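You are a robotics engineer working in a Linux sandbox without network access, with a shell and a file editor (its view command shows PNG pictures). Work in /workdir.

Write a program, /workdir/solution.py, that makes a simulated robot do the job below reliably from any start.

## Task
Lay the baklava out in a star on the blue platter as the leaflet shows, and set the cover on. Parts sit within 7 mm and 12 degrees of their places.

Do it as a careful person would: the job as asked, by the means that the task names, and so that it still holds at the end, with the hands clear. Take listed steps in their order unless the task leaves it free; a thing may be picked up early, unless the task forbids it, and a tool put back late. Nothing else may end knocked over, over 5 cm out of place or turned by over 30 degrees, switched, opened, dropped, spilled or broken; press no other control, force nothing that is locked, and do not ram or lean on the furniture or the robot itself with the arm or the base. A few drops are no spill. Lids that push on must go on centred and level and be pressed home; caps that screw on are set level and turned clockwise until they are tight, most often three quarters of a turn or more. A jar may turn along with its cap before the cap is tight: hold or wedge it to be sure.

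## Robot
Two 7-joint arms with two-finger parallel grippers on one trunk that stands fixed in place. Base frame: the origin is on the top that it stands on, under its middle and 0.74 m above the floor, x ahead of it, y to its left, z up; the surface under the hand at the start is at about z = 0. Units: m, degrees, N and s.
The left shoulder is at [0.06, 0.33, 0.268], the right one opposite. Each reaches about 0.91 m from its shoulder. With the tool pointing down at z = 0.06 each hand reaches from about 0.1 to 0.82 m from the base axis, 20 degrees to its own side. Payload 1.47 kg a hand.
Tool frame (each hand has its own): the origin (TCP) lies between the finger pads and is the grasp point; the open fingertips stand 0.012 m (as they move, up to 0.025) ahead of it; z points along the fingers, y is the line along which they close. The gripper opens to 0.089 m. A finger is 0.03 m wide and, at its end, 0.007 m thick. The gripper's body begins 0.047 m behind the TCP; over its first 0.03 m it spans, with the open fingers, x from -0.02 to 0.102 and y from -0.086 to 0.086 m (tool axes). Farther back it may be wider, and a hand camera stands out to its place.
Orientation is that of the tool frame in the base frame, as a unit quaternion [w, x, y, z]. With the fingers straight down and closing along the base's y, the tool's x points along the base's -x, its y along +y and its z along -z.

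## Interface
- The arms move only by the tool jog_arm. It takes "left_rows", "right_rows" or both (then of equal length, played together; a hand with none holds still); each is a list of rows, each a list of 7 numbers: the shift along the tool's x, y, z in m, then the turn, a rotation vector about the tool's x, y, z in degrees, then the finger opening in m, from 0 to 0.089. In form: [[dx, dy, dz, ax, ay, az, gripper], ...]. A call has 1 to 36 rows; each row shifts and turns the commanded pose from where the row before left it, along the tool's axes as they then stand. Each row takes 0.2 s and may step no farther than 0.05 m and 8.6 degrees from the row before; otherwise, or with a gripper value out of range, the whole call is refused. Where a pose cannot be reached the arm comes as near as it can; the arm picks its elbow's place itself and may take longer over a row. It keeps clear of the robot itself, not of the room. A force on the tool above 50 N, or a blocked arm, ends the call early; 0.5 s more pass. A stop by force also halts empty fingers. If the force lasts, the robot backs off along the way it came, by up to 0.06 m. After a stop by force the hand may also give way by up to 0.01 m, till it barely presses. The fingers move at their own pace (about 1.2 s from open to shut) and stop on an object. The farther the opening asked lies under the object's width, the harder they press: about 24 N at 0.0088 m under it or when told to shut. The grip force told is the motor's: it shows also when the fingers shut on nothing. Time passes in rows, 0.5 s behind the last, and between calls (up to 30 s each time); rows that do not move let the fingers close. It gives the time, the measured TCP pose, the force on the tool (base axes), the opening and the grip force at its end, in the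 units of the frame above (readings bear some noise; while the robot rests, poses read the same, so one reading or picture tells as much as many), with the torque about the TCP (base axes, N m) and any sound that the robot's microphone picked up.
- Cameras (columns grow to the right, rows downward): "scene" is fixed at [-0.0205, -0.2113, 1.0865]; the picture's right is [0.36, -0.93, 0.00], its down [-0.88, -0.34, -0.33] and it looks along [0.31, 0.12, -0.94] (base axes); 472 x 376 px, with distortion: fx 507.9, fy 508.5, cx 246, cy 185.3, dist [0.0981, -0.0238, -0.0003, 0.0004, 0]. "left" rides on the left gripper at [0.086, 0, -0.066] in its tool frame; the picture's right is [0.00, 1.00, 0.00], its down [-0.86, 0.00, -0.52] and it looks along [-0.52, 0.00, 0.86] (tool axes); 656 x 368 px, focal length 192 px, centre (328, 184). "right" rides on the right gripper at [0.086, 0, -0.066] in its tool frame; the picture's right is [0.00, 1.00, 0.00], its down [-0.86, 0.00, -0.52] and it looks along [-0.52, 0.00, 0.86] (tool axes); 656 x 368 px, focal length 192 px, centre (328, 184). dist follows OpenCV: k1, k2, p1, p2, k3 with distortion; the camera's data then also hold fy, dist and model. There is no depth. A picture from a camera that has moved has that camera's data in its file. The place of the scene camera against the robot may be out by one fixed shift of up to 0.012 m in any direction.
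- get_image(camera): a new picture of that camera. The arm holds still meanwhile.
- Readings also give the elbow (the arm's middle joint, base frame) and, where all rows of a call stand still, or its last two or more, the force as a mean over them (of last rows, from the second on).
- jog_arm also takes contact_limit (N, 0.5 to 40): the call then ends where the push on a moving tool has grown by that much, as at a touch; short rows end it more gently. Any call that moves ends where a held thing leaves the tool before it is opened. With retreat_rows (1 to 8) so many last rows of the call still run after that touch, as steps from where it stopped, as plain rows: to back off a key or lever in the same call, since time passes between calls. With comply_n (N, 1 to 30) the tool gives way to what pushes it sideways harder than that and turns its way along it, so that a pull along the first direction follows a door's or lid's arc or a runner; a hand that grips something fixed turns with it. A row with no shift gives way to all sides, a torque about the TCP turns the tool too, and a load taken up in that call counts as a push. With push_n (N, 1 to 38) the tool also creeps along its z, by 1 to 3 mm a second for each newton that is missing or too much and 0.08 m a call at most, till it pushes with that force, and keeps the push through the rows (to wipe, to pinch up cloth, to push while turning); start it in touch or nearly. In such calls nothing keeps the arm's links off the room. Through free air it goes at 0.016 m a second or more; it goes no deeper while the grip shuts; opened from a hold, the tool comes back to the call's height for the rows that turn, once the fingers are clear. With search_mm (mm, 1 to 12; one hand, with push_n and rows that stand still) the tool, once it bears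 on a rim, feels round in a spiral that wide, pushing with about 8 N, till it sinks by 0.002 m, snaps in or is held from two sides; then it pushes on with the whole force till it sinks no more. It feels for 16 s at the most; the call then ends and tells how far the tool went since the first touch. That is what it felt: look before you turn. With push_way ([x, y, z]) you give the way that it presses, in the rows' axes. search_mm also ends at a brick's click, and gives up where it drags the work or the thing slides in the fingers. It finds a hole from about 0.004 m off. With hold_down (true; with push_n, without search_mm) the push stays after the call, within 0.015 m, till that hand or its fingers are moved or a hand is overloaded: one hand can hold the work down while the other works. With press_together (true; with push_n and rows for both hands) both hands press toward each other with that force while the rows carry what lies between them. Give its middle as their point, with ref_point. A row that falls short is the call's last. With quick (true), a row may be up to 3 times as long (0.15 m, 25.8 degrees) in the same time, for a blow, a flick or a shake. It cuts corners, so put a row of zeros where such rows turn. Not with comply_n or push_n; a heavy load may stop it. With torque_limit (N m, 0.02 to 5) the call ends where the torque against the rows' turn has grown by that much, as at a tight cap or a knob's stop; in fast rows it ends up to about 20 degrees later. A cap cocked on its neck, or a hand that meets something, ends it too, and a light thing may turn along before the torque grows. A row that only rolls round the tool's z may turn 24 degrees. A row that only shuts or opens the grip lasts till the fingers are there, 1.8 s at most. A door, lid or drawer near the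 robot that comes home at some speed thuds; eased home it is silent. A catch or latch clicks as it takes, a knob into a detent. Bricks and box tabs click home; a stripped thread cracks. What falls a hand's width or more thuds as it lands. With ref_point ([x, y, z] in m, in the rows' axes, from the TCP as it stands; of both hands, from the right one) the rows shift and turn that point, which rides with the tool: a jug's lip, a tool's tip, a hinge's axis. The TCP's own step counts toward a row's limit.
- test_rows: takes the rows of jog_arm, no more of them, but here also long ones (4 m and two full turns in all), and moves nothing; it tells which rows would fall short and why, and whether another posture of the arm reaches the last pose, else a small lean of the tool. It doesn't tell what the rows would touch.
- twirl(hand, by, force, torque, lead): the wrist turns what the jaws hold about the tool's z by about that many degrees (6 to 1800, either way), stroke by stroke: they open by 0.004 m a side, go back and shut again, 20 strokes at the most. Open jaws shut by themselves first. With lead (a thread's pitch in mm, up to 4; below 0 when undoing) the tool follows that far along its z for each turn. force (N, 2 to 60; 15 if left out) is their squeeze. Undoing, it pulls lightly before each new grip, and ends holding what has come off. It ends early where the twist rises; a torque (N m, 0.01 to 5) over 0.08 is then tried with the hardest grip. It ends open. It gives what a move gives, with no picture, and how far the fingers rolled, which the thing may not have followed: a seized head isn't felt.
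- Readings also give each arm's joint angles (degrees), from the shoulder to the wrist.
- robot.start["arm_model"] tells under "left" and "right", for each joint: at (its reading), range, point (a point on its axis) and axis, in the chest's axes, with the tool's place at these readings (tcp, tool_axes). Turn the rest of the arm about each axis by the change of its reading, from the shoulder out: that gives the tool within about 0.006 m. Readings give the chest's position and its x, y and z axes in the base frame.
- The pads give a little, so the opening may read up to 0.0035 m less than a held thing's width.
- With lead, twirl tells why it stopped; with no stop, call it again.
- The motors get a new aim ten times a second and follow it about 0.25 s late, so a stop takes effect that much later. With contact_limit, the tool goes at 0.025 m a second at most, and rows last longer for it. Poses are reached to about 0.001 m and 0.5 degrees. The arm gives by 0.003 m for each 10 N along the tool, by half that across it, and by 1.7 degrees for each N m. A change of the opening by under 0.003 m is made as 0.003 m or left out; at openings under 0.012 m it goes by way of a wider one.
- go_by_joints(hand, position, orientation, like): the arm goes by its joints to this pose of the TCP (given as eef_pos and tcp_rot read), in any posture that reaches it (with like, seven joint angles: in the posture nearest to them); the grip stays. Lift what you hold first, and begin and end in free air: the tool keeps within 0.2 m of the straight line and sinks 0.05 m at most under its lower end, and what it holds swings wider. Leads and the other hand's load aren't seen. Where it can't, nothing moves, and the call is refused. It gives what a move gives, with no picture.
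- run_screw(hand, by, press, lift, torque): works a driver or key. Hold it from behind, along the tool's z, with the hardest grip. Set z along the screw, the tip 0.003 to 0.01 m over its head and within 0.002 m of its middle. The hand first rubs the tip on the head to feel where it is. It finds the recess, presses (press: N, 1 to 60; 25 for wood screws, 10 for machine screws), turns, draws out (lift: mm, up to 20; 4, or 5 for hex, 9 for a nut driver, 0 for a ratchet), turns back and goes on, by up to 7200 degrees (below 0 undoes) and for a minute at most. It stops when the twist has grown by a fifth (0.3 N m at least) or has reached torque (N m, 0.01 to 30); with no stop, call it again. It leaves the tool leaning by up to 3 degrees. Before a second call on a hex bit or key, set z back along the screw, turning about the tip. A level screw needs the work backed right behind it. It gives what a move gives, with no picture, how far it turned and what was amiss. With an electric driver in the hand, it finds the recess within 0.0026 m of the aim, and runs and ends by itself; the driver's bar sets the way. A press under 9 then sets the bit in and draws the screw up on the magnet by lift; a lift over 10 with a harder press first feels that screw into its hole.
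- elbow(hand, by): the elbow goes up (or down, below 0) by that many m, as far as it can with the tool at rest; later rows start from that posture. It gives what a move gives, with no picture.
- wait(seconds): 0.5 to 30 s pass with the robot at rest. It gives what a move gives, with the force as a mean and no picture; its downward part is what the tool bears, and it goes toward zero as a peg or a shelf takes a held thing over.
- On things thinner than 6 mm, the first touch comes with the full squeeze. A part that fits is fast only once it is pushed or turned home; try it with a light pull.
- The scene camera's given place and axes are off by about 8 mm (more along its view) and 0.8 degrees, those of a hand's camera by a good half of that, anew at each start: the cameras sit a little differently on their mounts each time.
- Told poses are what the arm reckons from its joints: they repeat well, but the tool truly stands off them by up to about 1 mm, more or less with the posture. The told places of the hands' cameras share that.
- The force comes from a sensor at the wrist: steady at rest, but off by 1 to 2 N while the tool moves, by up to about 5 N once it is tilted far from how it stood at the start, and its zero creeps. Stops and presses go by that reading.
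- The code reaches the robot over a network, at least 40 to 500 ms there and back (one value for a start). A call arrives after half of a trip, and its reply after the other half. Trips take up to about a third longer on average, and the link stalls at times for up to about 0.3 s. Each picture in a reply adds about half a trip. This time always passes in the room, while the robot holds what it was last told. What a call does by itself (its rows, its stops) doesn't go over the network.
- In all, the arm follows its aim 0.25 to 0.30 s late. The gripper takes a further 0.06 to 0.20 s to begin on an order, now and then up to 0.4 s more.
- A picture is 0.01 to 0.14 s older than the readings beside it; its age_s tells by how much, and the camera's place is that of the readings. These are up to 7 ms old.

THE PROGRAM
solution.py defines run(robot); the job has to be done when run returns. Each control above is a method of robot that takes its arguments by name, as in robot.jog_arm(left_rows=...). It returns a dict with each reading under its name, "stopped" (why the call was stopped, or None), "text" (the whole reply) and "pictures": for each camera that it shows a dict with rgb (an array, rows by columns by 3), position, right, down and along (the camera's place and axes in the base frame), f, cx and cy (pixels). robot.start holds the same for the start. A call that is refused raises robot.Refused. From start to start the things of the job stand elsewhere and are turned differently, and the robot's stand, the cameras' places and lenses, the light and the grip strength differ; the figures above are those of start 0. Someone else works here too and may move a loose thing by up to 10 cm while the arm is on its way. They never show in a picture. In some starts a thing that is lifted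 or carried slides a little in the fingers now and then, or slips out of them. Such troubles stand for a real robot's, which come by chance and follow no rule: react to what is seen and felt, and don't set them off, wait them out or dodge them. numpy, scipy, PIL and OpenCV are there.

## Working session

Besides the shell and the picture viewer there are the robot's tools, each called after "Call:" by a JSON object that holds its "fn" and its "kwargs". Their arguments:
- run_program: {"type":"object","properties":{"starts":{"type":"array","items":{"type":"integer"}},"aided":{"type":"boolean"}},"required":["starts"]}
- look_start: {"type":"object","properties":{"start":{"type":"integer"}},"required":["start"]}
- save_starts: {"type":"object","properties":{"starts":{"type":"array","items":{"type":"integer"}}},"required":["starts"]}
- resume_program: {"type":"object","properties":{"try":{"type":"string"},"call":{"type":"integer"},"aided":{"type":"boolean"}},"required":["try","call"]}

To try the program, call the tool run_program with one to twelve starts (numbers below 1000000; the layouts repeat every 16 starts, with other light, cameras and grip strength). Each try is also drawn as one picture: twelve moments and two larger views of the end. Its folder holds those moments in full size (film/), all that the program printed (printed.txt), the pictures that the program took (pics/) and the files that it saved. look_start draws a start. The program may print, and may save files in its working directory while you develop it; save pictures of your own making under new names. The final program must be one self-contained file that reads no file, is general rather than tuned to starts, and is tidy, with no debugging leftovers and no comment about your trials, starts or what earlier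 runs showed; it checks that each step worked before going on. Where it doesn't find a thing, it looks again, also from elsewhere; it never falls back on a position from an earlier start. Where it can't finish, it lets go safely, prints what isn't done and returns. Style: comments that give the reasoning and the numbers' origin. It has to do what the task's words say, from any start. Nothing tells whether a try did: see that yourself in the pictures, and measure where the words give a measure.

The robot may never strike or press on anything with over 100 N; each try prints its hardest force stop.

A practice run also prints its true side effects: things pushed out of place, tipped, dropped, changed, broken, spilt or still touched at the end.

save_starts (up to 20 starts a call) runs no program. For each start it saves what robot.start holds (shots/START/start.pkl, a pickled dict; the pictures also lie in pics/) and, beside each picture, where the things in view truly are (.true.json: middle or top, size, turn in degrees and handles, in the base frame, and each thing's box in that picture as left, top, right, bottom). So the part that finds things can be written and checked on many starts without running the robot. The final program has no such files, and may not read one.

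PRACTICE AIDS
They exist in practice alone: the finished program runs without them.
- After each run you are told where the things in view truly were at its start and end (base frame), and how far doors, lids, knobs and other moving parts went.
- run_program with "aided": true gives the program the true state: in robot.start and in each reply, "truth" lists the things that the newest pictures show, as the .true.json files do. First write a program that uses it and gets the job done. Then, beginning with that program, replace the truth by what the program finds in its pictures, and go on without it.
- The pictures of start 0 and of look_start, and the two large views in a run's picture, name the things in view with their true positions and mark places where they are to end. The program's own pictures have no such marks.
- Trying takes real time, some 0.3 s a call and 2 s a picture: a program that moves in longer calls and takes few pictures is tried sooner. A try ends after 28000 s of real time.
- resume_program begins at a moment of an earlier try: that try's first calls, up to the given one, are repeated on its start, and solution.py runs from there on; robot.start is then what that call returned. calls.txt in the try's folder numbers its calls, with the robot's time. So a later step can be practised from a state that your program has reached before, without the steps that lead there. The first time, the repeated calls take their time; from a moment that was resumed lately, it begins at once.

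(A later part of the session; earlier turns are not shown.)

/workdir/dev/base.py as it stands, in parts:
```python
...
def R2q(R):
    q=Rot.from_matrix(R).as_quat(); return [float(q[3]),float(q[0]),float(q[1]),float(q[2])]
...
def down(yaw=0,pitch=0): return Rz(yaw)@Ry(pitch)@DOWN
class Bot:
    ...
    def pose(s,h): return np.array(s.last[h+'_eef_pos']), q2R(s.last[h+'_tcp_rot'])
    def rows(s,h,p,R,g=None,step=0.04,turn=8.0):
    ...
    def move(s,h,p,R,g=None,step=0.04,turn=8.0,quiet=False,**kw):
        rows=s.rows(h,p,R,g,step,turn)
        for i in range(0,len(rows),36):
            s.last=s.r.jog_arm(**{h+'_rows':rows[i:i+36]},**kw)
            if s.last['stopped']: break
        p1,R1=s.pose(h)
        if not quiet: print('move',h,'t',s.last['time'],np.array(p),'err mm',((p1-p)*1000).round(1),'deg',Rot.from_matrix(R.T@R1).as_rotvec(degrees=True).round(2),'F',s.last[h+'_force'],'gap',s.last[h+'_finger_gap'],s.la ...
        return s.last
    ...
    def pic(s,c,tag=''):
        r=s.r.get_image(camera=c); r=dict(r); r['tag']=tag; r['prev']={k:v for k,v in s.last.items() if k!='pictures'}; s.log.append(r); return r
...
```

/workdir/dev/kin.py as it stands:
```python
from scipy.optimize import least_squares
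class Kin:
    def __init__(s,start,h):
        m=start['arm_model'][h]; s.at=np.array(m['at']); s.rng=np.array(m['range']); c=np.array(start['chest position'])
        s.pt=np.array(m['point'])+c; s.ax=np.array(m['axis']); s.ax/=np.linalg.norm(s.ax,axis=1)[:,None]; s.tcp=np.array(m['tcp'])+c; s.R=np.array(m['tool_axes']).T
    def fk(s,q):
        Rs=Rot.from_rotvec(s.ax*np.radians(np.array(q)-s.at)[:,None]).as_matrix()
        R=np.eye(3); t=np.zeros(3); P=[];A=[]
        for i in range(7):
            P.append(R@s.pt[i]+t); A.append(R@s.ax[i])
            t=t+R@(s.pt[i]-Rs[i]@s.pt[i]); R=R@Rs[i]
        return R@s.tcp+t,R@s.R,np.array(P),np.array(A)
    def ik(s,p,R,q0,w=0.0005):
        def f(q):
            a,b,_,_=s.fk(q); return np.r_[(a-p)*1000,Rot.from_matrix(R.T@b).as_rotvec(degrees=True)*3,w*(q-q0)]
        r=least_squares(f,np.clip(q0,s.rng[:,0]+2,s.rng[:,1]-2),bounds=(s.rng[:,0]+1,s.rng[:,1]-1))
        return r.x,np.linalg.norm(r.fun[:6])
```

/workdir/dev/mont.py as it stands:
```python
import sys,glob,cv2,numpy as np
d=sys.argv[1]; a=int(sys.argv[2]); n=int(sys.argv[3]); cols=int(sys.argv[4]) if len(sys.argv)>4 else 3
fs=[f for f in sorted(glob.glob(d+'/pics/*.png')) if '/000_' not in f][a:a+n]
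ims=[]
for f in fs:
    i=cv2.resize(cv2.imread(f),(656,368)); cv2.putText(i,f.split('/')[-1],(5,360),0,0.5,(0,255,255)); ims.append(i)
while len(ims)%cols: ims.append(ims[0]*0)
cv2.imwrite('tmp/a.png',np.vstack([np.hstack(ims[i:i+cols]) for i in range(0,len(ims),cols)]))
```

View /workdir/tmp/a.png

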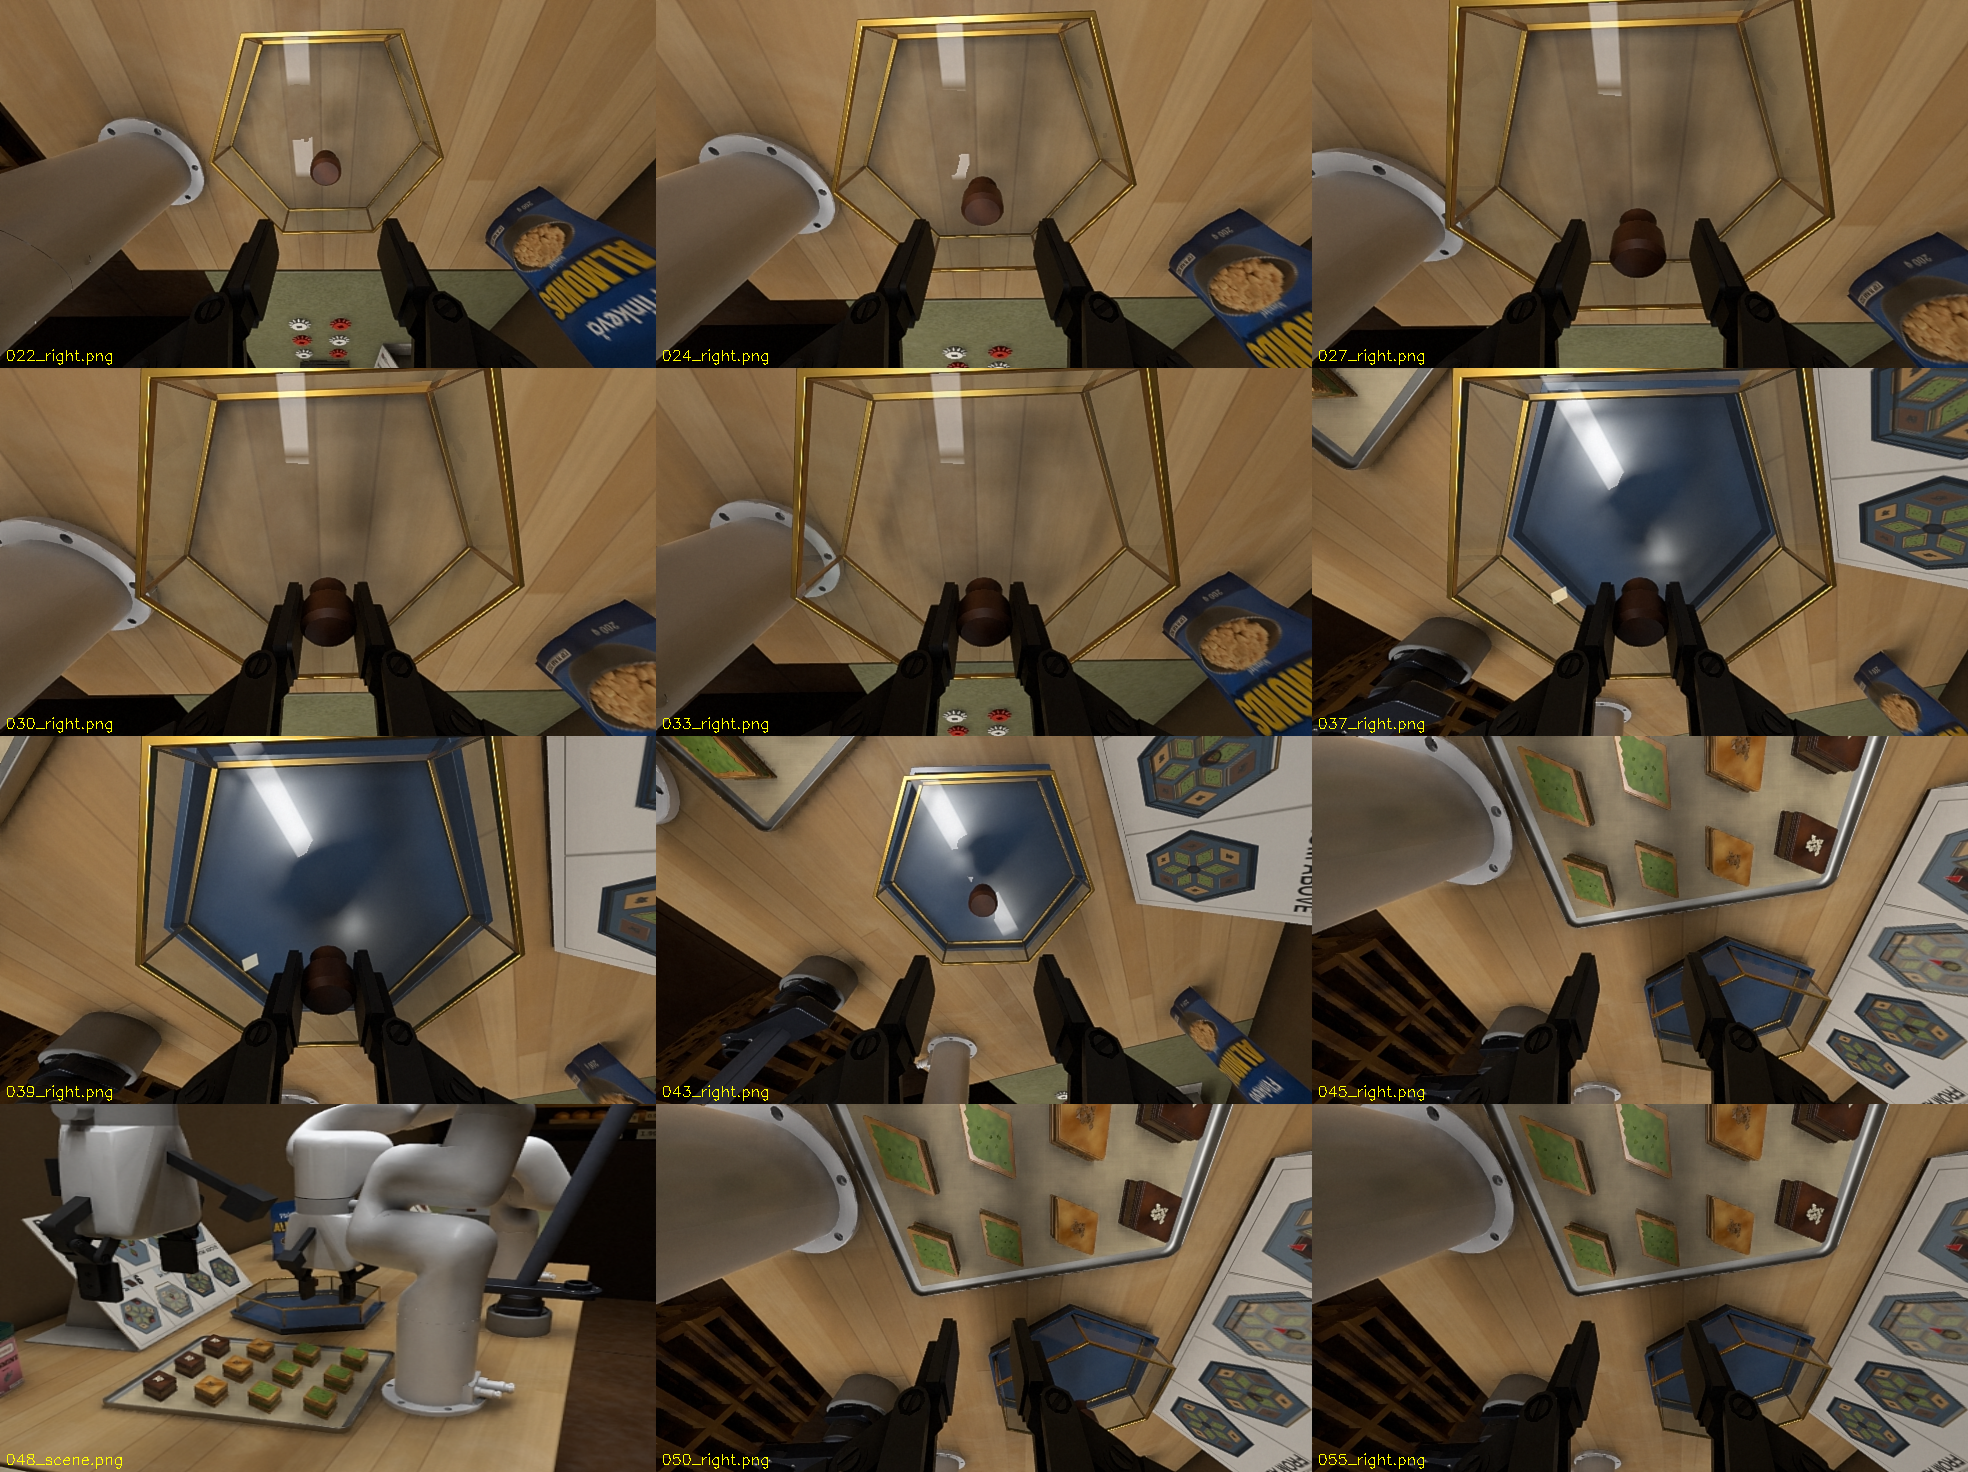

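```bash
cd /workdir; cat > dev/e5.py <<'EOF'
def run(robot):
    b=Bot(robot)
    K={h:Kin(robot.start,h) for h in ('left','right')}
    def goq(h,q):
        p,R,_,_=K[h].fk(q)
        try:
            b.last=robot.go_by_joints(hand=h,position=[float(v) for v in p],orientation=R2q(R),like=q); print('goq',q,p,b.last['time'],b.last[h+'_joint angles'],b.last['stopped'])
        except robot.Refused as e: print('refused',e)
    def test(h,wps):
        p0,R0=b.pose(h); rows=[]
        for p,R in wps:
            rows.append([float(v) for v in (*(R0.T@(np.array(p)-p0)),*Rot.from_matrix(R0.T@R).as_rotvec(degrees=True),0.046)]); p0,R0=np.array(p),R
        r=robot.test_rows(**{h+'_rows':rows})
        return r['text'].replace('\n',' ')[:200]
    goq('right',[0,-20,0,140,0,60,-90])
    goq('left',[90,0,-160,110,0,70,100]); b.pic('scene')
    h='right'
    b.move(h,[0.3,0.2,0.12],down(-90),g=0.046); b.pic('scene')
    for pos in ([0.179,0.339],[0.173,0.417],[0.186,0.26]):
        for yaw in (-85,-25,-205):
            for lean in (0,15,-15,30):
                R=down(yaw,lean)
                print(pos,yaw,lean,(-R[:,2]).round(2),test(h,[([0.3,0.22,0.1],down(yaw/2-45,lean)),([0.28,0.25,0.1],R),([*pos,0.075],R),([*pos,0.035],R)]))
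EOF
cat dev/base.py dev/kin.py dev/e5.py > solution.py
```

```text
(no output)
```

Call:
{"fn": "run_program", "kwargs": {"starts": [12], "aided": true}}

```text
start 12: the program ran to its end; ended at 19 s after 41 calls; force stops 0; side effects: none; picture: runs/007_start12/film.png
truly, at the start (base frame, m): six-sided platter middle [0.345, 0.032, 0.009], turned -87.0 degrees; pistachio baklava middle [0.173, 0.417, 0.017], turned -55.0 degrees; pistachio baklava middle [0.179, 0.339, 0.017], turned -55.0 degrees; pistachio baklava middle [0.186, 0.26, 0.017], turned -55.0 degrees; pistachio baklava middle [0.241, 0.423, 0.017], turned -55.0 degrees; pistachio baklava middle [0.247, 0.344, 0.017], turned -55.0 degrees; pistachio baklava middle [0.254, 0.265, 0.017], turned -55.0 degrees; walnut baklava middle [0.308, 0.428, 0.017], turned -55.0 degrees; chocolate baklava middle [0.376, 0.434, 0.017], turned -55.0 degrees; walnut baklava middle [0.315, 0.35, 0.017], turned -55.0 degrees; chocolate baklava middle [0.383, 0.355, 0.017], turned -55.0 degrees; walnut baklava middle [0.321, 0.271, 0.017], turned -55.0 degrees; chocolate baklava middle [0.389, 0.277, 0.017], turned -55.0 degrees; platter cover middle [0.289, -0.3, 0.042], turned 1.0 degrees; leaflet middle [0.606, 0.106, 0.133], turned -86.0 degrees; mill crank middle [0.251, 0.949, 0.022], turned -96.0 degrees
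truly, at the end (base frame, m): six-sided platter middle [0.345, 0.032, 0.009], turned -87.0 degrees; pistachio baklava middle [0.173, 0.417, 0.017], turned -55.0 degrees; pistachio baklava middle [0.179, 0.339, 0.017], turned -55.0 degrees; pistachio baklava middle [0.186, 0.26, 0.017], turned -55.0 degrees; pistachio baklava middle [0.241, 0.423, 0.017], turned -55.0 degrees; pistachio baklava middle [0.247, 0.344, 0.017], turned -55.0 degrees; pistachio baklava middle [0.254, 0.265, 0.017], turned -55.0 degrees; walnut baklava middle [0.308, 0.428, 0.017], turned -55.0 degrees; chocolate baklava middle [0.376, 0.434, 0.017], turned -55.0 degrees; walnut baklava middle [0.315, 0.35, 0.017], turned -55.0 degrees; chocolate baklava middle [0.383, 0.355, 0.017], turned -55.0 degrees; walnut baklava middle [0.321, 0.271, 0.017], turned -55.0 degrees; chocolate baklava middle [0.389, 0.277, 0.017], turned -55.0 degrees; platter cover middle [0.289, -0.3, 0.042], turned 1.0 degrees; baklava tray middle [0.281, 0.347, 0.006], turned -85.0 degrees; mill crank middle [0.251, 0.949, 0.022], turned -96.0 degrees
; it does with the tool turned by [12.0, -5.0, -8.
[0.173, 0.417] -205 0 [-0. -0.  1.] right hand would fall short: row 3, 4 (row 3: the arm is stretched; short by 0.043 m and 0.0 degrees; no clear posture reaches the last pose from here)
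[0.173, 0.417] -205 15 [-0.23  0.11  0.97] right hand would fall short: row 3, 4 (row 3: the arm would meet the other arm; short by 0.109 m and 0.0 degrees; no clear posture reaches the last pose from here)
[0.173, 0.417] -205 -15 [ 0.23 -0.11  0.97] right hand would fall short: row 3, 4 (row 3: the arm is stretched; short by 0.022 m and 0.0 degrees; no clear posture reaches the last pose from here; it does with the tool turned by [28.0, 11.0, -5.
[0.173, 0.417] -205 30 [-0.45  0.21  0.87] right hand would fall short: row 3, 4 (row 3: the arm would meet the other arm; short by 0.189 m and 0.0 degrees; no clear posture reaches the last pose from here)
[0.186, 0.26] -85 0 [-0. -0.  1.] every row is in reach
[0.186, 0.26] -85 15 [ 0.02 -0.26  0.97] every row is in reach
[0.186, 0.26] -85 -15 [-0.02  0.26  0.97] every row is in reach
[0.186, 0.26] -85 30 [ 0.04 -0.5   0.87] every row is in reach
[0.186, 0.26] -25 0 [-0. -0.  1.] right hand would fall short: row 3, 4 (row 3: the arm would meet the robot's body; short by 0.035 m and 0.0 degrees; no clear posture reaches the last pose from here; it does with the tool turned by [
[0.186, 0.26] -25 15 [ 0.23 -0.11  0.97] right hand would fall short: row 3, 4 (row 3: the arm would meet the robot's body; short by 0.008 m and 0.0 degrees; no clear posture reaches the last pose from here; it does with the tool turned by [
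[0.186, 0.26] -25 -15 [-0.23  0.11  0.97] right hand would fall short: row 3, 4 (row 3: the arm would meet the robot's body; short by 0.06 m and 0.0 degrees; no clear posture reaches the last pose from here)
[0.186, 0.26] -25 30 [ 0.45 -0.21  0.87] every row is in reach
[0.186, 0.26] -205 0 [-0. -0.  1.] every row is in reach
[0.186, 0.26] -205 15 [-0.23  0.11  0.97] right hand would fall short: row 3, 4 (row 3: the arm would meet the other arm; short by 0.027 m and 0.0 degrees; no clear posture reaches the last pose from here; it does with the tool turned by [-5.
[0.186, 0.26] -205 -15 [ 0.23 -0.11  0.97] every row is in reach
[0.186, 0.26] -205 30 [-0.45  0.21  0.87] right hand would fall short: row 3, 4 (row 3: the arm would meet the other arm; short by 0.09 m and 0.0 degrees; no clear posture reaches the last pose from here; it does with the tool turned by [13.0
```

```bash
cd /workdir; cat runs/007_start12/printed.txt | sed 's/right hand would fall short: //' | cut -c1-200;  python3 dev/mont.py runs/007_start12 0 12 2
```

```text
goq [0, -20, 0, 140, 0, 60, -90] [ 0.4205 -0.3299  0.2101] 2.0 [0.9, -20.1, -1.0, 140.2, -0.1, 59.9, -89.8] None
goq [90, 0, -160, 110, 0, 70, 100] [0.223  0.7782 0.2695] 6.0 [66.6, -0.2, -136.5, 109.9, -0.3, 70.0, 100.4] None
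move right t 10.0 [0.3  0.2  0.12] err mm [ 0.3 -0.3 -1.4] deg [ 0.   -0.32  0.16] F [0.3, -0.1, 0.2] gap 0.0461 0.1 [40.1, 31.5, 30.7, 97.3, -18.7, 56.6, -12.3] None []
[0.179, 0.339] -85 0 [-0. -0.  1.] row 3, 4 (row 3: the arm would meet the robot's body; short by 0.034 m and 0.0 degrees; no clear posture reaches the last pose from here)
[0.179, 0.339] -85 15 [ 0.02 -0.26  0.97] row 3, 4 (row 3: the arm would meet the robot's body; short by 0.027 m and 0.0 degrees; no clear posture reaches the last pose from here)
[0.179, 0.339] -85 -15 [-0.02  0.26  0.97] row 3, 4 (row 3: the arm is stretched; short by 0.04 m and 0.0 degrees; no clear posture reaches the last pose from here)
[0.179, 0.339] -85 30 [ 0.04 -0.5   0.87] row 3, 4 (row 3: the arm would meet the robot's body; short by 0.02 m and 0.0 degrees; no clear posture reaches the last pose from here)
[0.179, 0.339] -25 0 [-0. -0.  1.] row 3, 4 (row 3: the arm would meet the robot's body; short by 0.071 m and 0.0 degrees; no clear posture reaches the last pose from here)
[0.179, 0.339] -25 15 [ 0.23 -0.11  0.97] row 3, 4 (row 3: the arm would meet the other arm; short by 0.031 m and 0.0 degrees; no clear posture reaches the last pose from here; it does with the tool t
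[0.179, 0.339] -25 -15 [-0.23  0.11  0.97] row 3, 4 (row 3: the arm would meet the robot's body; short by 0.098 m and 0.0 degrees; no clear posture reaches the last pose from here)
[0.179, 0.339] -25 30 [ 0.45 -0.21  0.87] row 4 (row 4: the arm would meet the robot's body; short by 0.027 m and 0.0 degrees; no clear posture reaches the last pose from here; it does with the tool t
[0.179, 0.339] -205 0 [-0. -0.  1.] row 3, 4 (row 3: the arm would meet the robot's body; short by 0.016 m and 0.0 degrees; no clear posture reaches the last pose from here; it does with the tool turn
[0.179, 0.339] -205 15 [-0.23  0.11  0.97] row 3, 4 (row 3: the arm would meet the other arm; short by 0.061 m and 0.0 degrees; no clear posture reaches the last pose from here; it does with the tool 
[0.179, 0.339] -205 -15 [ 0.23 -0.11  0.97] every row is in reach
[0.179, 0.339] -205 30 [-0.45  0.21  0.87] row 3, 4 (row 3: the arm would meet the other arm; short by 0.128 m and 0.0 degrees; no clear posture reaches the last pose from here)
[0.173, 0.417] -85 0 [-0. -0.  1.] row 3, 4 (row 3: the arm is stretched; short by 0.043 m and 0.0 degrees; no clear posture reaches the last pose from here)
[0.173, 0.417] -85 15 [ 0.02 -0.26  0.97] row 3, 4 (row 3: the arm would meet the robot's body; short by 0.056 m and 0.0 degrees; no clear posture reaches the last pose from here)
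[0.173, 0.417] -85 -15 [-0.02  0.26  0.97] row 3, 4 (row 3: the arm is stretched; short by 0.137 m and 0.0 degrees; no clear posture reaches the last pose from here)
[0.173, 0.417] -85 30 [ 0.04 -0.5   0.87] row 3, 4 (row 3: the arm would meet the robot's body; short by 0.058 m and 0.0 degrees; no clear posture reaches the last pose from here)
[0.173, 0.417] -25 0 [-0. -0.  1.] row 3, 4 (row 3: the arm is stretched; short by 0.043 m and 0.0 degrees; no clear posture reaches the last pose from here)
[0.173, 0.417] -25 15 [ 0.23 -0.11  0.97] row 3, 4 (row 3: the arm is stretched; short by 0.022 m and 0.0 degrees; no clear posture reaches the last pose from here; it does with the tool turned by [28
[0.173, 0.417] -25 -15 [-0.23  0.11  0.97] row 3, 4 (row 3: the arm would meet the robot's body; short by 0.152 m and 0.0 degrees; no clear posture reaches the last pose from here)
[0.173, 0.417] -25 30 [ 0.45 -0.21  0.87] row 3, 4 (row 3: the arm is stretched; short by 0.007 m and 0.0 degrees; no clear posture reaches the last pose from here; it does with the tool turned by [12
[0.173, 0.417] -205 0 [-0. -0.  1.] row 3, 4 (row 3: the arm is stretched; short by 0.043 m and 0.0 degrees; no clear posture reaches the last pose from here)
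[0.173, 0.417] -205 15 [-0.23  0.11  0.97] row 3, 4 (row 3: the arm would meet the other arm; short by 0.109 m and 0.0 degrees; no clear posture reaches the last pose from here)
[0.173, 0.417] -205 -15 [ 0.23 -0.11  0.97] row 3, 4 (row 3: the arm is stretched; short by 0.022 m and 0.0 degrees; no clear posture reaches the last pose from here; it does with the tool turned by [
[0.173, 0.417] -205 30 [-0.45  0.21  0.87] row 3, 4 (row 3: the arm would meet the other arm; short by 0.189 m and 0.0 degrees; no clear posture reaches the last pose from here)
[0.186, 0.26] -85 0 [-0. -0.  1.] every row is in reach
[0.186, 0.26] -85 15 [ 0.02 -0.26  0.97] every row is in reach
[0.186, 0.26] -85 -15 [-0.02  0.26  0.97] every row is in reach
[0.186, 0.26] -85 30 [ 0.04 -0.5   0.87] every row is in reach
[0.186, 0.26] -25 0 [-0. -0.  1.] row 3, 4 (row 3: the arm would meet the robot's body; short by 0.035 m and 0.0 degrees; no clear posture reaches the last pose from here; it does with the tool turned
[0.186, 0.26] -25 15 [ 0.23 -0.11  0.97] row 3, 4 (row 3: the arm would meet the robot's body; short by 0.008 m and 0.0 degrees; no clear posture reaches the last pose from here; it does with the tool
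[0.186, 0.26] -25 -15 [-0.23  0.11  0.97] row 3, 4 (row 3: the arm would meet the robot's body; short by 0.06 m and 0.0 degrees; no clear posture reaches the last pose from here)
[0.186, 0.26] -25 30 [ 0.45 -0.21  0.87] every row is in reach
[0.186, 0.26] -205 0 [-0. -0.  1.] every row is in reach
[0.186, 0.26] -205 15 [-0.23  0.11  0.97] row 3, 4 (row 3: the arm would meet the other arm; short by 0.027 m and 0.0 degrees; no clear posture reaches the last pose from here; it does with the tool t
[0.186, 0.26] -205 -15 [ 0.23 -0.11  0.97] every row is in reach
[0.186, 0.26] -205 30 [-0.45  0.21  0.87] row 3, 4 (row 3: the arm would meet the other arm; short by 0.09 m and 0.0 degrees; no clear posture reaches the last pose from here; it does with the tool tu
```

View /workdir/tmp/a.png

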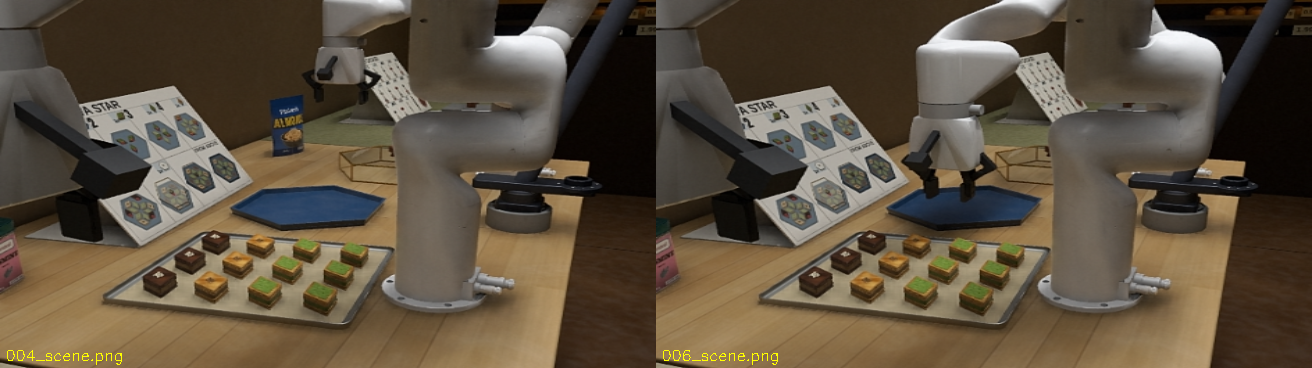

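```bash
cd /workdir; cat > dev/aided1.py <<'EOF'
import pickle, itertools
import numpy as np
from scipy.spatial.transform import Rotation as Rot
np.set_printoptions(precision=4, suppress=True, linewidth=160)
SIDE={'left':1,'right':-1}
COLUMN={'left':np.array([0.06,0.33]),'right':np.array([0.06,-0.33])}
def unit(d): return np.array([np.cos(np.radians(d)),np.sin(np.radians(d))])
def bearing(v): return np.degrees(np.arctan2(v[1],v[0]))
def wrap(a,p=360): return (a+p/2)%p-p/2
def axes(pose): return Rot.from_euler('ZY',pose[3:5],degrees=True).as_matrix()@np.diag([-1.,1,-1])
HAND=np.array([[0.102,0.015,-0.055],[0.102,-0.015,-0.055],[0.102,0,-0.085],[0.02,0.068,-0.06],[-0.02,0.068,-0.06],[0.02,-0.068,-0.06],[-0.02,-0.068,-0.06],[-0.057,0.02,-0.10],[-0.057,-0.02,-0.10],[-0.035,0.05,-0.08],[-0.035,-0.05,-0.08],[0.035,0.05,-0.08],[0.035,-0.05,-0.08]])
def cost(h,pose):
    R=axes(pose); w=pose[:3]-0.247*R[:,2]-np.r_[COLUMN[h],0.268]
    d=np.linalg.norm(w)
    twist=SIDE[h]*(pose[3]-bearing(w))-180
    P=pose[:3]+HAND@R.T
    c=0
    def pen(margin,soft): return max(0,1-margin/soft)**2*(1 if margin>0 else 10)
    c+=pen(d-0.19,0.04)+pen(0.715-d,0.04)+pen(165-abs(twist),30)
    for col in COLUMN.values(): c+=pen(np.linalg.norm(P[:,:2]-col,axis=1).min()-0.077,0.01)
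    c+=pen(np.linalg.norm(P[:,:2]-[0.03,0],axis=1).min()-0.07,0.03)
    c+=pen((0.465+0.53*P[:,2]-P[:,0]).min(),0.03)
    c+=pen(P[:,2].min()-0.04,0.02)
    o=COLUMN['left' if h=='right' else 'right']
    c+=pen(np.linalg.norm(w[:2]+COLUMN[h]-o)-0.15,0.08)
    return c
class Arm:
    def __init__(s,job,h):
        s.job=job; s.h=h; s.gap=0.089; s.sync()
    def read(s,k): return s.job.last[s.h+'_'+k]
    def sync(s):
        p=np.array(s.read('eef_pos')); q=s.read('tcp_rot'); s.R=Rot.from_quat(q,scalar_first=True).as_matrix()
        yaw,lean,_=Rot.from_matrix(s.R@np.diag([-1.,1,-1])).as_euler('ZYX',degrees=True)
        near=bearing(p[:2]-COLUMN[s.h])+SIDE[s.h]*(180+s.read('joint angles')[6])
        s.pose=np.r_[p,near+wrap(yaw-near),lean]
    def rows(s,poses,step,turn):
        rows=[]; cur=s.pose; R=s.R
        for goal in poses:
            d=goal-cur; n=int(max(1,np.ceil(np.linalg.norm(d[:3])/step),np.ceil(np.linalg.norm(d[3:])/turn)))
            for i in range(1,n+1):
                Rn=axes(cur+d*i/n)
                rows.append([float(v) for v in (*(R.T@d[:3]/n),*Rot.from_matrix(R.T@Rn).as_rotvec(degrees=True),s.gap)]); R=Rn
            cur=goal
        return rows
    def move(s,*poses,step=0.035,turn=7.5,gap=None,**kw):
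        if gap is not None: s.gap=gap
        poses=[np.array(p,float) for p in poses]
        rows=s.rows(poses,step,turn)
        for i in range(0,len(rows),36):
            r=s.job.call('jog_arm',**{s.h+'_rows':rows[i:i+36]},**kw)
            if r['stopped']: break
        if r['stopped'] or np.linalg.norm(s.read('eef_pos')-poses[-1][:3])>0.004:
            if 'contact_limit' not in kw: print('  SHORT',s.h,poses[-1],s.read('eef_pos'),s.read('joint angles'),r['stopped'])
            s.sync(); return False
        s.pose=poses[-1]; s.R=axes(s.pose); return True
    def grip(s,gap,n=2):
        s.gap=gap; s.job.call('jog_arm',**{s.h+'_rows':[[0,0,0,0,0,0,gap]]*n})
    def route(s,a,b):
        def out(p):
            p=np.array(p,float)
            for h,col in COLUMN.items():
                v=p[:2]-col; r=np.linalg.norm(v); lim=0.25 if h==s.h else 0.21
                if r<lim: p[:2]=col+v*lim/r
            return p
        a1,b1=out(a),out(b)
        pts=[a1]+[out(a1+(b1-a1)*t) for t in (.25,.5,.75)]+[b1,np.array(b,float)]
        res=[];last=a
        for p in pts:
            if np.abs(p-last).max()>1e-6: res.append(p); last=p
        return res or [np.array(b,float)]
    def travel(s,goal,**kw):
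        goal=np.array(goal,float)
        return s.move(*s.route(s.pose,goal),**kw)
    def test(s,poses):
        r=s.job.robot.test_rows(**{s.h+'_rows':s.rows(poses,1,60)})
        ok='every row is in reach' in r
        if not ok: print('  test:',r['text'][:160])
        return ok
def at(p,z): p=np.array(p,float); p[2]=z; return p
def up(p,dz): return at(p,p[2]+dz)
def grasp_pose(xy,floor,yaw,lean):
    z=floor+0.005+0.0125*np.cos(np.radians(lean))+0.015*abs(np.sin(np.radians(lean)))
    p=np.r_[xy,z,yaw,lean]; p[:3]-=0.012*axes(p)[:,2]; return p
class Job:
    def __init__(s,robot):
        s.robot=robot; s.last=robot.start; s.arms={h:Arm(s,h) for h in SIDE}; s.log=[]; s.active=None; s.calls=[]
    def call(s,name,**kw):
        r=getattr(s.robot,name)(**kw); s.last=r
        extra={k:v for k,v in r.items() if not k.startswith(('left_','right_','chest')) and k not in('text','truth','pictures','time','stopped') and 'allow' not in k}
        if extra and 'contact_limit' not in kw: print('  t',r['time'],extra)
        s.calls.append({k:v for k,v in r.items() if k not in ('text','pictures')})
        return r
    def pic(s,h,tag):
        r=s.robot.get_image(camera=h)
        s.log.append(dict(tag=tag,hand=h,cam={k:v for k,v in r['pictures'][h].items() if k!='rgb'},truth=r.get('truth'),last={k:v for k,v in s.last.items() if k not in('pictures','truth','text')}))
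        return r['truth']
    def park(s,h):
        a=s.arms[h]
        a.move(at(a.pose,max(a.pose[2],0.17)))
        a.travel([0.36,SIDE[h]*0.56,0.24,SIDE[h]*110,0])
    def use(s,h):
        if s.active not in (None,h): s.park(s.active)
        s.active=h; return s.arms[h]
    def plans(s,piece,slot):
        out=[]
        for h in SIDE:
            for off in (30,-30):
                for lean in (0,10,20,-10,-20,30):
                    def best(t,floor):
                        ps=[grasp_pose(t[:2],floor,t[2]+off+180*k,lean) for k in range(-4,5)]
                        return sorted([(cost(h,p)+0.1*(abs(p[3]-SIDE[h]*90)/90)**2,p) for p in ps if -90<SIDE[h]*p[3]<400],key=lambda c:c[0])[:2]
                    for (c1,p1),(c2,p2) in itertools.product(best(piece,piece[3]),best(slot,0.007)):
                        out.append((c1+c2+abs(lean)/60+0.3*(h!=s.active),h,p1,p2,piece,slot))
        return out
def find(T,name): return [np.r_[t['centre'][:2],t['yaw'],t['foot_top_z'][0],t['tilt']] for t in T if name in t['name']]
def nearest(L,p): return min(L,key=lambda q:np.linalg.norm(q[:2]-p[:2])) if L else None
def main(j):
    for h,a in j.arms.items():
        p=a.pose.copy(); p[0]=min(p[0],0.38); p[2]=max(p[2],0.27); a.move(p)
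    j.park('left')
    for h in ('right','left'):
        a=j.use(h); sg=SIDE[h]
        a.travel([0.33,-0.15 if h=='right' else 0.15,0.26,sg*90,10]); T=j.pic(h,'wide')
        if h=='right': pl=find(T,'sided')[0]
        for dy,z,off in ((-55,0.15,[0.02,0]),(0,0.2,[0.03,0.05]),(55,0.15,[0.02,0])):
            a.travel([*(pl[:2]+off),z,sg*(80+dy),0]); j.pic(h,'calib')
    def survey():
        a=j.use('left'); a.travel([0.31,pl[1]+0.33,0.2,90,0],gap=0.089); T=j.pic('left','survey')
        return {k:[p for p in find(T,k) if np.linalg.norm(p[:2]-pl[:2])>0.14] for k in ('pistachio','walnut','chocolate')}
    stock=survey()
    steps=[('pistachio',30,0.049,0),('pistachio',90,0.049,0),('walnut',0,0.084,90),('chocolate',60,0.084,90)]
    tries=0
    for kind,a0,r,rel in steps:
        todo=[a0+120*i for i in range(3)]
        while todo and stock[kind] and tries<20:
            tries+=1
            def slot(ang):
                d=-90+wrap(pl[2]+90,60)+ang; return np.r_[pl[:2]+r*unit(d),wrap(d+rel,180),ang]
            piece=min(stock[kind],key=lambda p:p[1]+0.01*p[0]) if kind!='pistachio' else min(stock[kind],key=lambda p:min(0.2,np.linalg.norm(p[:2]-COLUMN['left']))+0.01*p[1])
            plans=sorted([p for ang in todo for p in j.plans(piece,slot(ang))],key=lambda p:p[0])
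            for c,h,p1,p2,_,sl in plans[:15]:
                a=j.use(h); a.gap=0.05
                if a.test(a.route(a.pose,up(p1,0.06))+[p1,up(p1,0.04)]+a.route(up(p1,0.04),up(p2,0.037))+[p2]): break
            else:
                print('no plan',piece); stock[kind]=[p for p in stock[kind] if p is not piece]; continue
            print('t',j.last['time'],kind,piece,h,round(c,2),p1,p2)
            a.travel(up(p1,0.06),gap=0.05)
            T=j.pic(h,'hover'); now=nearest(find(T,kind),piece)
            if now is None or np.linalg.norm(now[:2]-piece[:2])>0.003 or abs(wrap(now[2]-piece[2],180))>4:
                print('  MOVED piece',piece,now); a.move(up(a.pose,0.04)); stock=survey(); continue
            stock[kind]=[p for p in stock[kind] if p is not piece]
            a.move(p1,step=0.012)
            a.grip(0.0315); print('  grip',a.read('finger_gap'),a.read('grip_force'),a.read('joint angles'))
            ok=a.move(up(p1,0.04),step=0.01)
            if ok and tries%3==0: j.pic(h,'lifted')
            ok=ok and a.travel(up(p2,0.037),step=0.025,turn=6)
            T=j.pic(h,'over')
            if not ok or a.read('grip_force')<1:
                print('  LOST',a.read('finger_gap'),a.read('grip_force'),a.pose,j.last['stopped'])
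                a.move(at(a.pose,0.16),gap=0.089); T=j.pic(h,'lost'); now=nearest(find(T,kind),a.pose); print('  lies',now)
                if now is not None and now[4]<10: stock[kind].append(now)
                continue
            now=find(T,'sided')
            if now and np.linalg.norm(now[0][:2]-pl[:2])>0.002:
                print('  MOVED platter',pl,now[0]); pl=now[0]; s2=slot(sl[3]); p2=p2+np.r_[s2[:2]-sl[:2],0,wrap(s2[2]-sl[2],180),0]; sl=s2; a.move(up(p2,0.037)); T=j.pic(h,'over')
            held=nearest([p for p in find(T,kind) if p[3]>0.02],sl)
            if held is not None: print('  held err',((held[:2]-sl[:2])*1000).round(1),wrap(held[2]-sl[2],180),held[3:])
            a.move(up(p2,0.008),step=0.01); a.move(up(p2,-0.003),step=0.0015,contact_limit=2); print('  touch',round((a.pose[2]-p2[2])*1000,1),a.read('force'))
            a.grip(0.0395,1)
            a.move(up(a.pose,0.035),step=0.012); a.move(up(a.pose,0.05),gap=0.06)
            T=j.pic(h,'placed'); now=nearest(find(T,kind),sl); print('  placed err',((now[:2]-sl[:2])*1000).round(1),wrap(now[2]-sl[2],180),now[3:])
            todo.remove(sl[3])
    a=j.use('right'); h='right'
    a.travel([*pl[:2],0.17,-90,0],gap=0.089); T=j.pic(h,'final')
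    a.travel([0.32,pl[1]-0.33,0.25,-90,0]); T=j.pic(h,'coverwide'); cv=find(T,'cover')[0]
    for i in range(3):
        yaw=min(-90,bearing(cv[:2]-COLUMN[h])-70)
        a.travel([*cv[:2],0.15,yaw,0],gap=0.07); T=j.pic(h,'coverhover'); now=find(T,'cover')[0]
        if np.linalg.norm(now[:2]-cv[:2])<0.002: break
        print('  MOVED cover',cv,now); cv=now
    a.move(at(a.pose,0.085),step=0.012); a.grip(0); j.pic(h,'covergrip')
    a.move(at(a.pose,0.135),step=0.01); j.pic(h,'coverlift')
    y2=-90+wrap(yaw+pl[2]-cv[2]+90,60)
    a.travel([*pl[:2],0.135,y2,0],step=0.02,turn=4); T=j.pic(h,'coverover'); print('  cover',find(T,'cover'),find(T,'sided'),a.read('finger_gap'))
    a.move(at(a.pose,0.088),step=0.003,contact_limit=5); a.grip(0.07,1)
    a.move(at(a.pose,0.18)); T=j.pic(h,'coverdone'); print('  cover',find(T,'cover'),find(T,'sided'))
def run(robot):
    j=Job(robot)
    try: main(j)
    finally: pickle.dump((j.log,j.calls),open('log.pkl','wb'))
    print('\n'*3000)
EOF
cp dev/aided1.py solution.py
```

```text
(no output)
```

Call:
{"fn": "run_program", "kwargs": {"starts": [0,12], "aided": true}}

```text
start 0: the program ran to its end; ended at 324 s after 221 calls; force stops 0; side effects: none; picture: runs/008_start0/film.png
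truly, at the start (base frame, m): six-sided platter middle [0.302, -0.154, 0.009], turned -93.0 degrees; pistachio baklava middle [0.182, 0.23, 0.017], turned -51.0 degrees; pistachio baklava middle [0.195, 0.152, 0.017], turned -51.0 degrees; pistachio baklava middle [0.207, 0.074, 0.017], turned -51.0 degrees; pistachio baklava middle [0.249, 0.241, 0.017], turned -51.0 degrees; pistachio baklava middle [0.262, 0.163, 0.017], turned -51.0 degrees; pistachio baklava middle [0.275, 0.085, 0.017], turned -51.0 degrees; walnut baklava middle [0.316, 0.252, 0.017], turned -51.0 degrees; chocolate baklava middle [0.384, 0.263, 0.017], turned -51.0 degrees; walnut baklava middle [0.329, 0.174, 0.017], turned -51.0 degrees; chocolate baklava middle [0.396, 0.185, 0.017], turned -51.0 degrees; walnut baklava middle [0.342, 0.096, 0.017], turned -51.0 degrees; chocolate baklava middle [0.409, 0.107, 0.017], turned -51.0 degrees; platter cover middle [0.245, -0.49, 0.042], turned 2.0 degrees; leaflet middle [0.593, -0.096, 0.133], turned -87.0 degrees; tea tin middle [0.59, 0.295, 0.058], turned -79.0 degrees
truly, at the end (base frame, m): six-sided platter middle [0.302, -0.154, 0.009], turned -93.0 degrees; pistachio baklava middle [0.328, -0.196, 0.02], turned -64.0 degrees; pistachio baklava middle [0.279, -0.113, 0.02], turned -63.0 degrees; pistachio baklava middle [0.253, -0.153, 0.02], turned -3.0 degrees; pistachio baklava middle [0.277, -0.197, 0.02], turned -123.0 degrees; pistachio baklava middle [0.35, -0.152, 0.02], turned -3.0 degrees; pistachio baklava middle [0.329, -0.112, 0.02], turned -123.0 degrees; walnut baklava middle [0.229, -0.109, 0.02], turned -122.0 degrees; chocolate baklava middle [0.372, -0.2, 0.02], turned -123.0 degrees; walnut baklava middle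 [0.298, -0.238, 0.02], turned -3.0 degrees; chocolate baklava middle [0.307, -0.07, 0.02], turned -3.0 degrees; walnut baklava middle [0.378, -0.117, 0.02], turned -63.0 degrees; chocolate baklava middle [0.227, -0.193, 0.02], turned -63.0 degrees; platter cover middle [0.303, -0.155, 0.049], turned 27.0 degrees; bag of walnuts middle [0.57, 0.57, 0.095], turned -102.0 degrees; leaflet middle [0.593, -0.096, 0.133], turned -87.0 degrees

start 12: the program ran to its end; ended at 421 s after 283 calls; force stops 0; side effects: none; picture: runs/008_start12/film.png
truly, at the start (base frame, m): six-sided platter middle [0.345, 0.032, 0.009], turned -87.0 degrees; pistachio baklava middle [0.173, 0.417, 0.017], turned -55.0 degrees; pistachio baklava middle [0.179, 0.339, 0.017], turned -55.0 degrees; pistachio baklava middle [0.186, 0.26, 0.017], turned -55.0 degrees; pistachio baklava middle [0.241, 0.423, 0.017], turned -55.0 degrees; pistachio baklava middle [0.247, 0.344, 0.017], turned -55.0 degrees; pistachio baklava middle [0.254, 0.265, 0.017], turned -55.0 degrees; walnut baklava middle [0.308, 0.428, 0.017], turned -55.0 degrees; chocolate baklava middle [0.376, 0.434, 0.017], turned -55.0 degrees; walnut baklava middle [0.315, 0.35, 0.017], turned -55.0 degrees; chocolate baklava middle [0.383, 0.355, 0.017], turned -55.0 degrees; walnut baklava middle [0.321, 0.271, 0.017], turned -55.0 degrees; chocolate baklava middle [0.389, 0.277, 0.017], turned -55.0 degrees; platter cover middle [0.289, -0.3, 0.042], turned 1.0 degrees; leaflet middle [0.606, 0.106, 0.133], turned -86.0 degrees; mill crank middle [0.251, 0.949, 0.022], turned -96.0 degrees
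truly, at the end (base frame, m): six-sided platter middle [0.345, 0.032, 0.009], turned -87.0 degrees; pistachio baklava middle [0.374, -0.012, 0.019], turned -55.0 degrees; pistachio baklava middle [0.366, 0.077, 0.02], turned -116.0 degrees; pistachio baklava middle [0.297, 0.027, 0.02], turned -176.0 degrees; pistachio baklava middle [0.39, 0.043, 0.02], turned 2.0 degrees; pistachio baklava middle [0.326, -0.012, 0.02], turned -116.0 degrees; pistachio baklava middle [0.319, 0.073, 0.02], turned -57.0 degrees; walnut baklava middle [0.347, -0.052, 0.02], turned 2.0 degrees; chocolate baklava middle [0.324, 0.43, 0.021], turned -82.0 degrees; walnut baklava middle [0.269, 0.069, 0.02], turned -117.0 degrees; chocolate baklava middle [0.409, 0.013, 0.02], turned -115.0 degrees; walnut baklava middle [0.415, 0.077, 0.02], turned -57.0 degrees; chocolate baklava middle [0.274, -0.014, 0.02], turned -57.0 degrees; platter cover middle [0.345, 0.033, 0.049], turned -26.0 degrees; leaflet middle [0.606, 0.106, 0.133], turned -86.0 degrees; tea tin middle [0.59, 0.495, 0.058], turned -79.0 degrees
```

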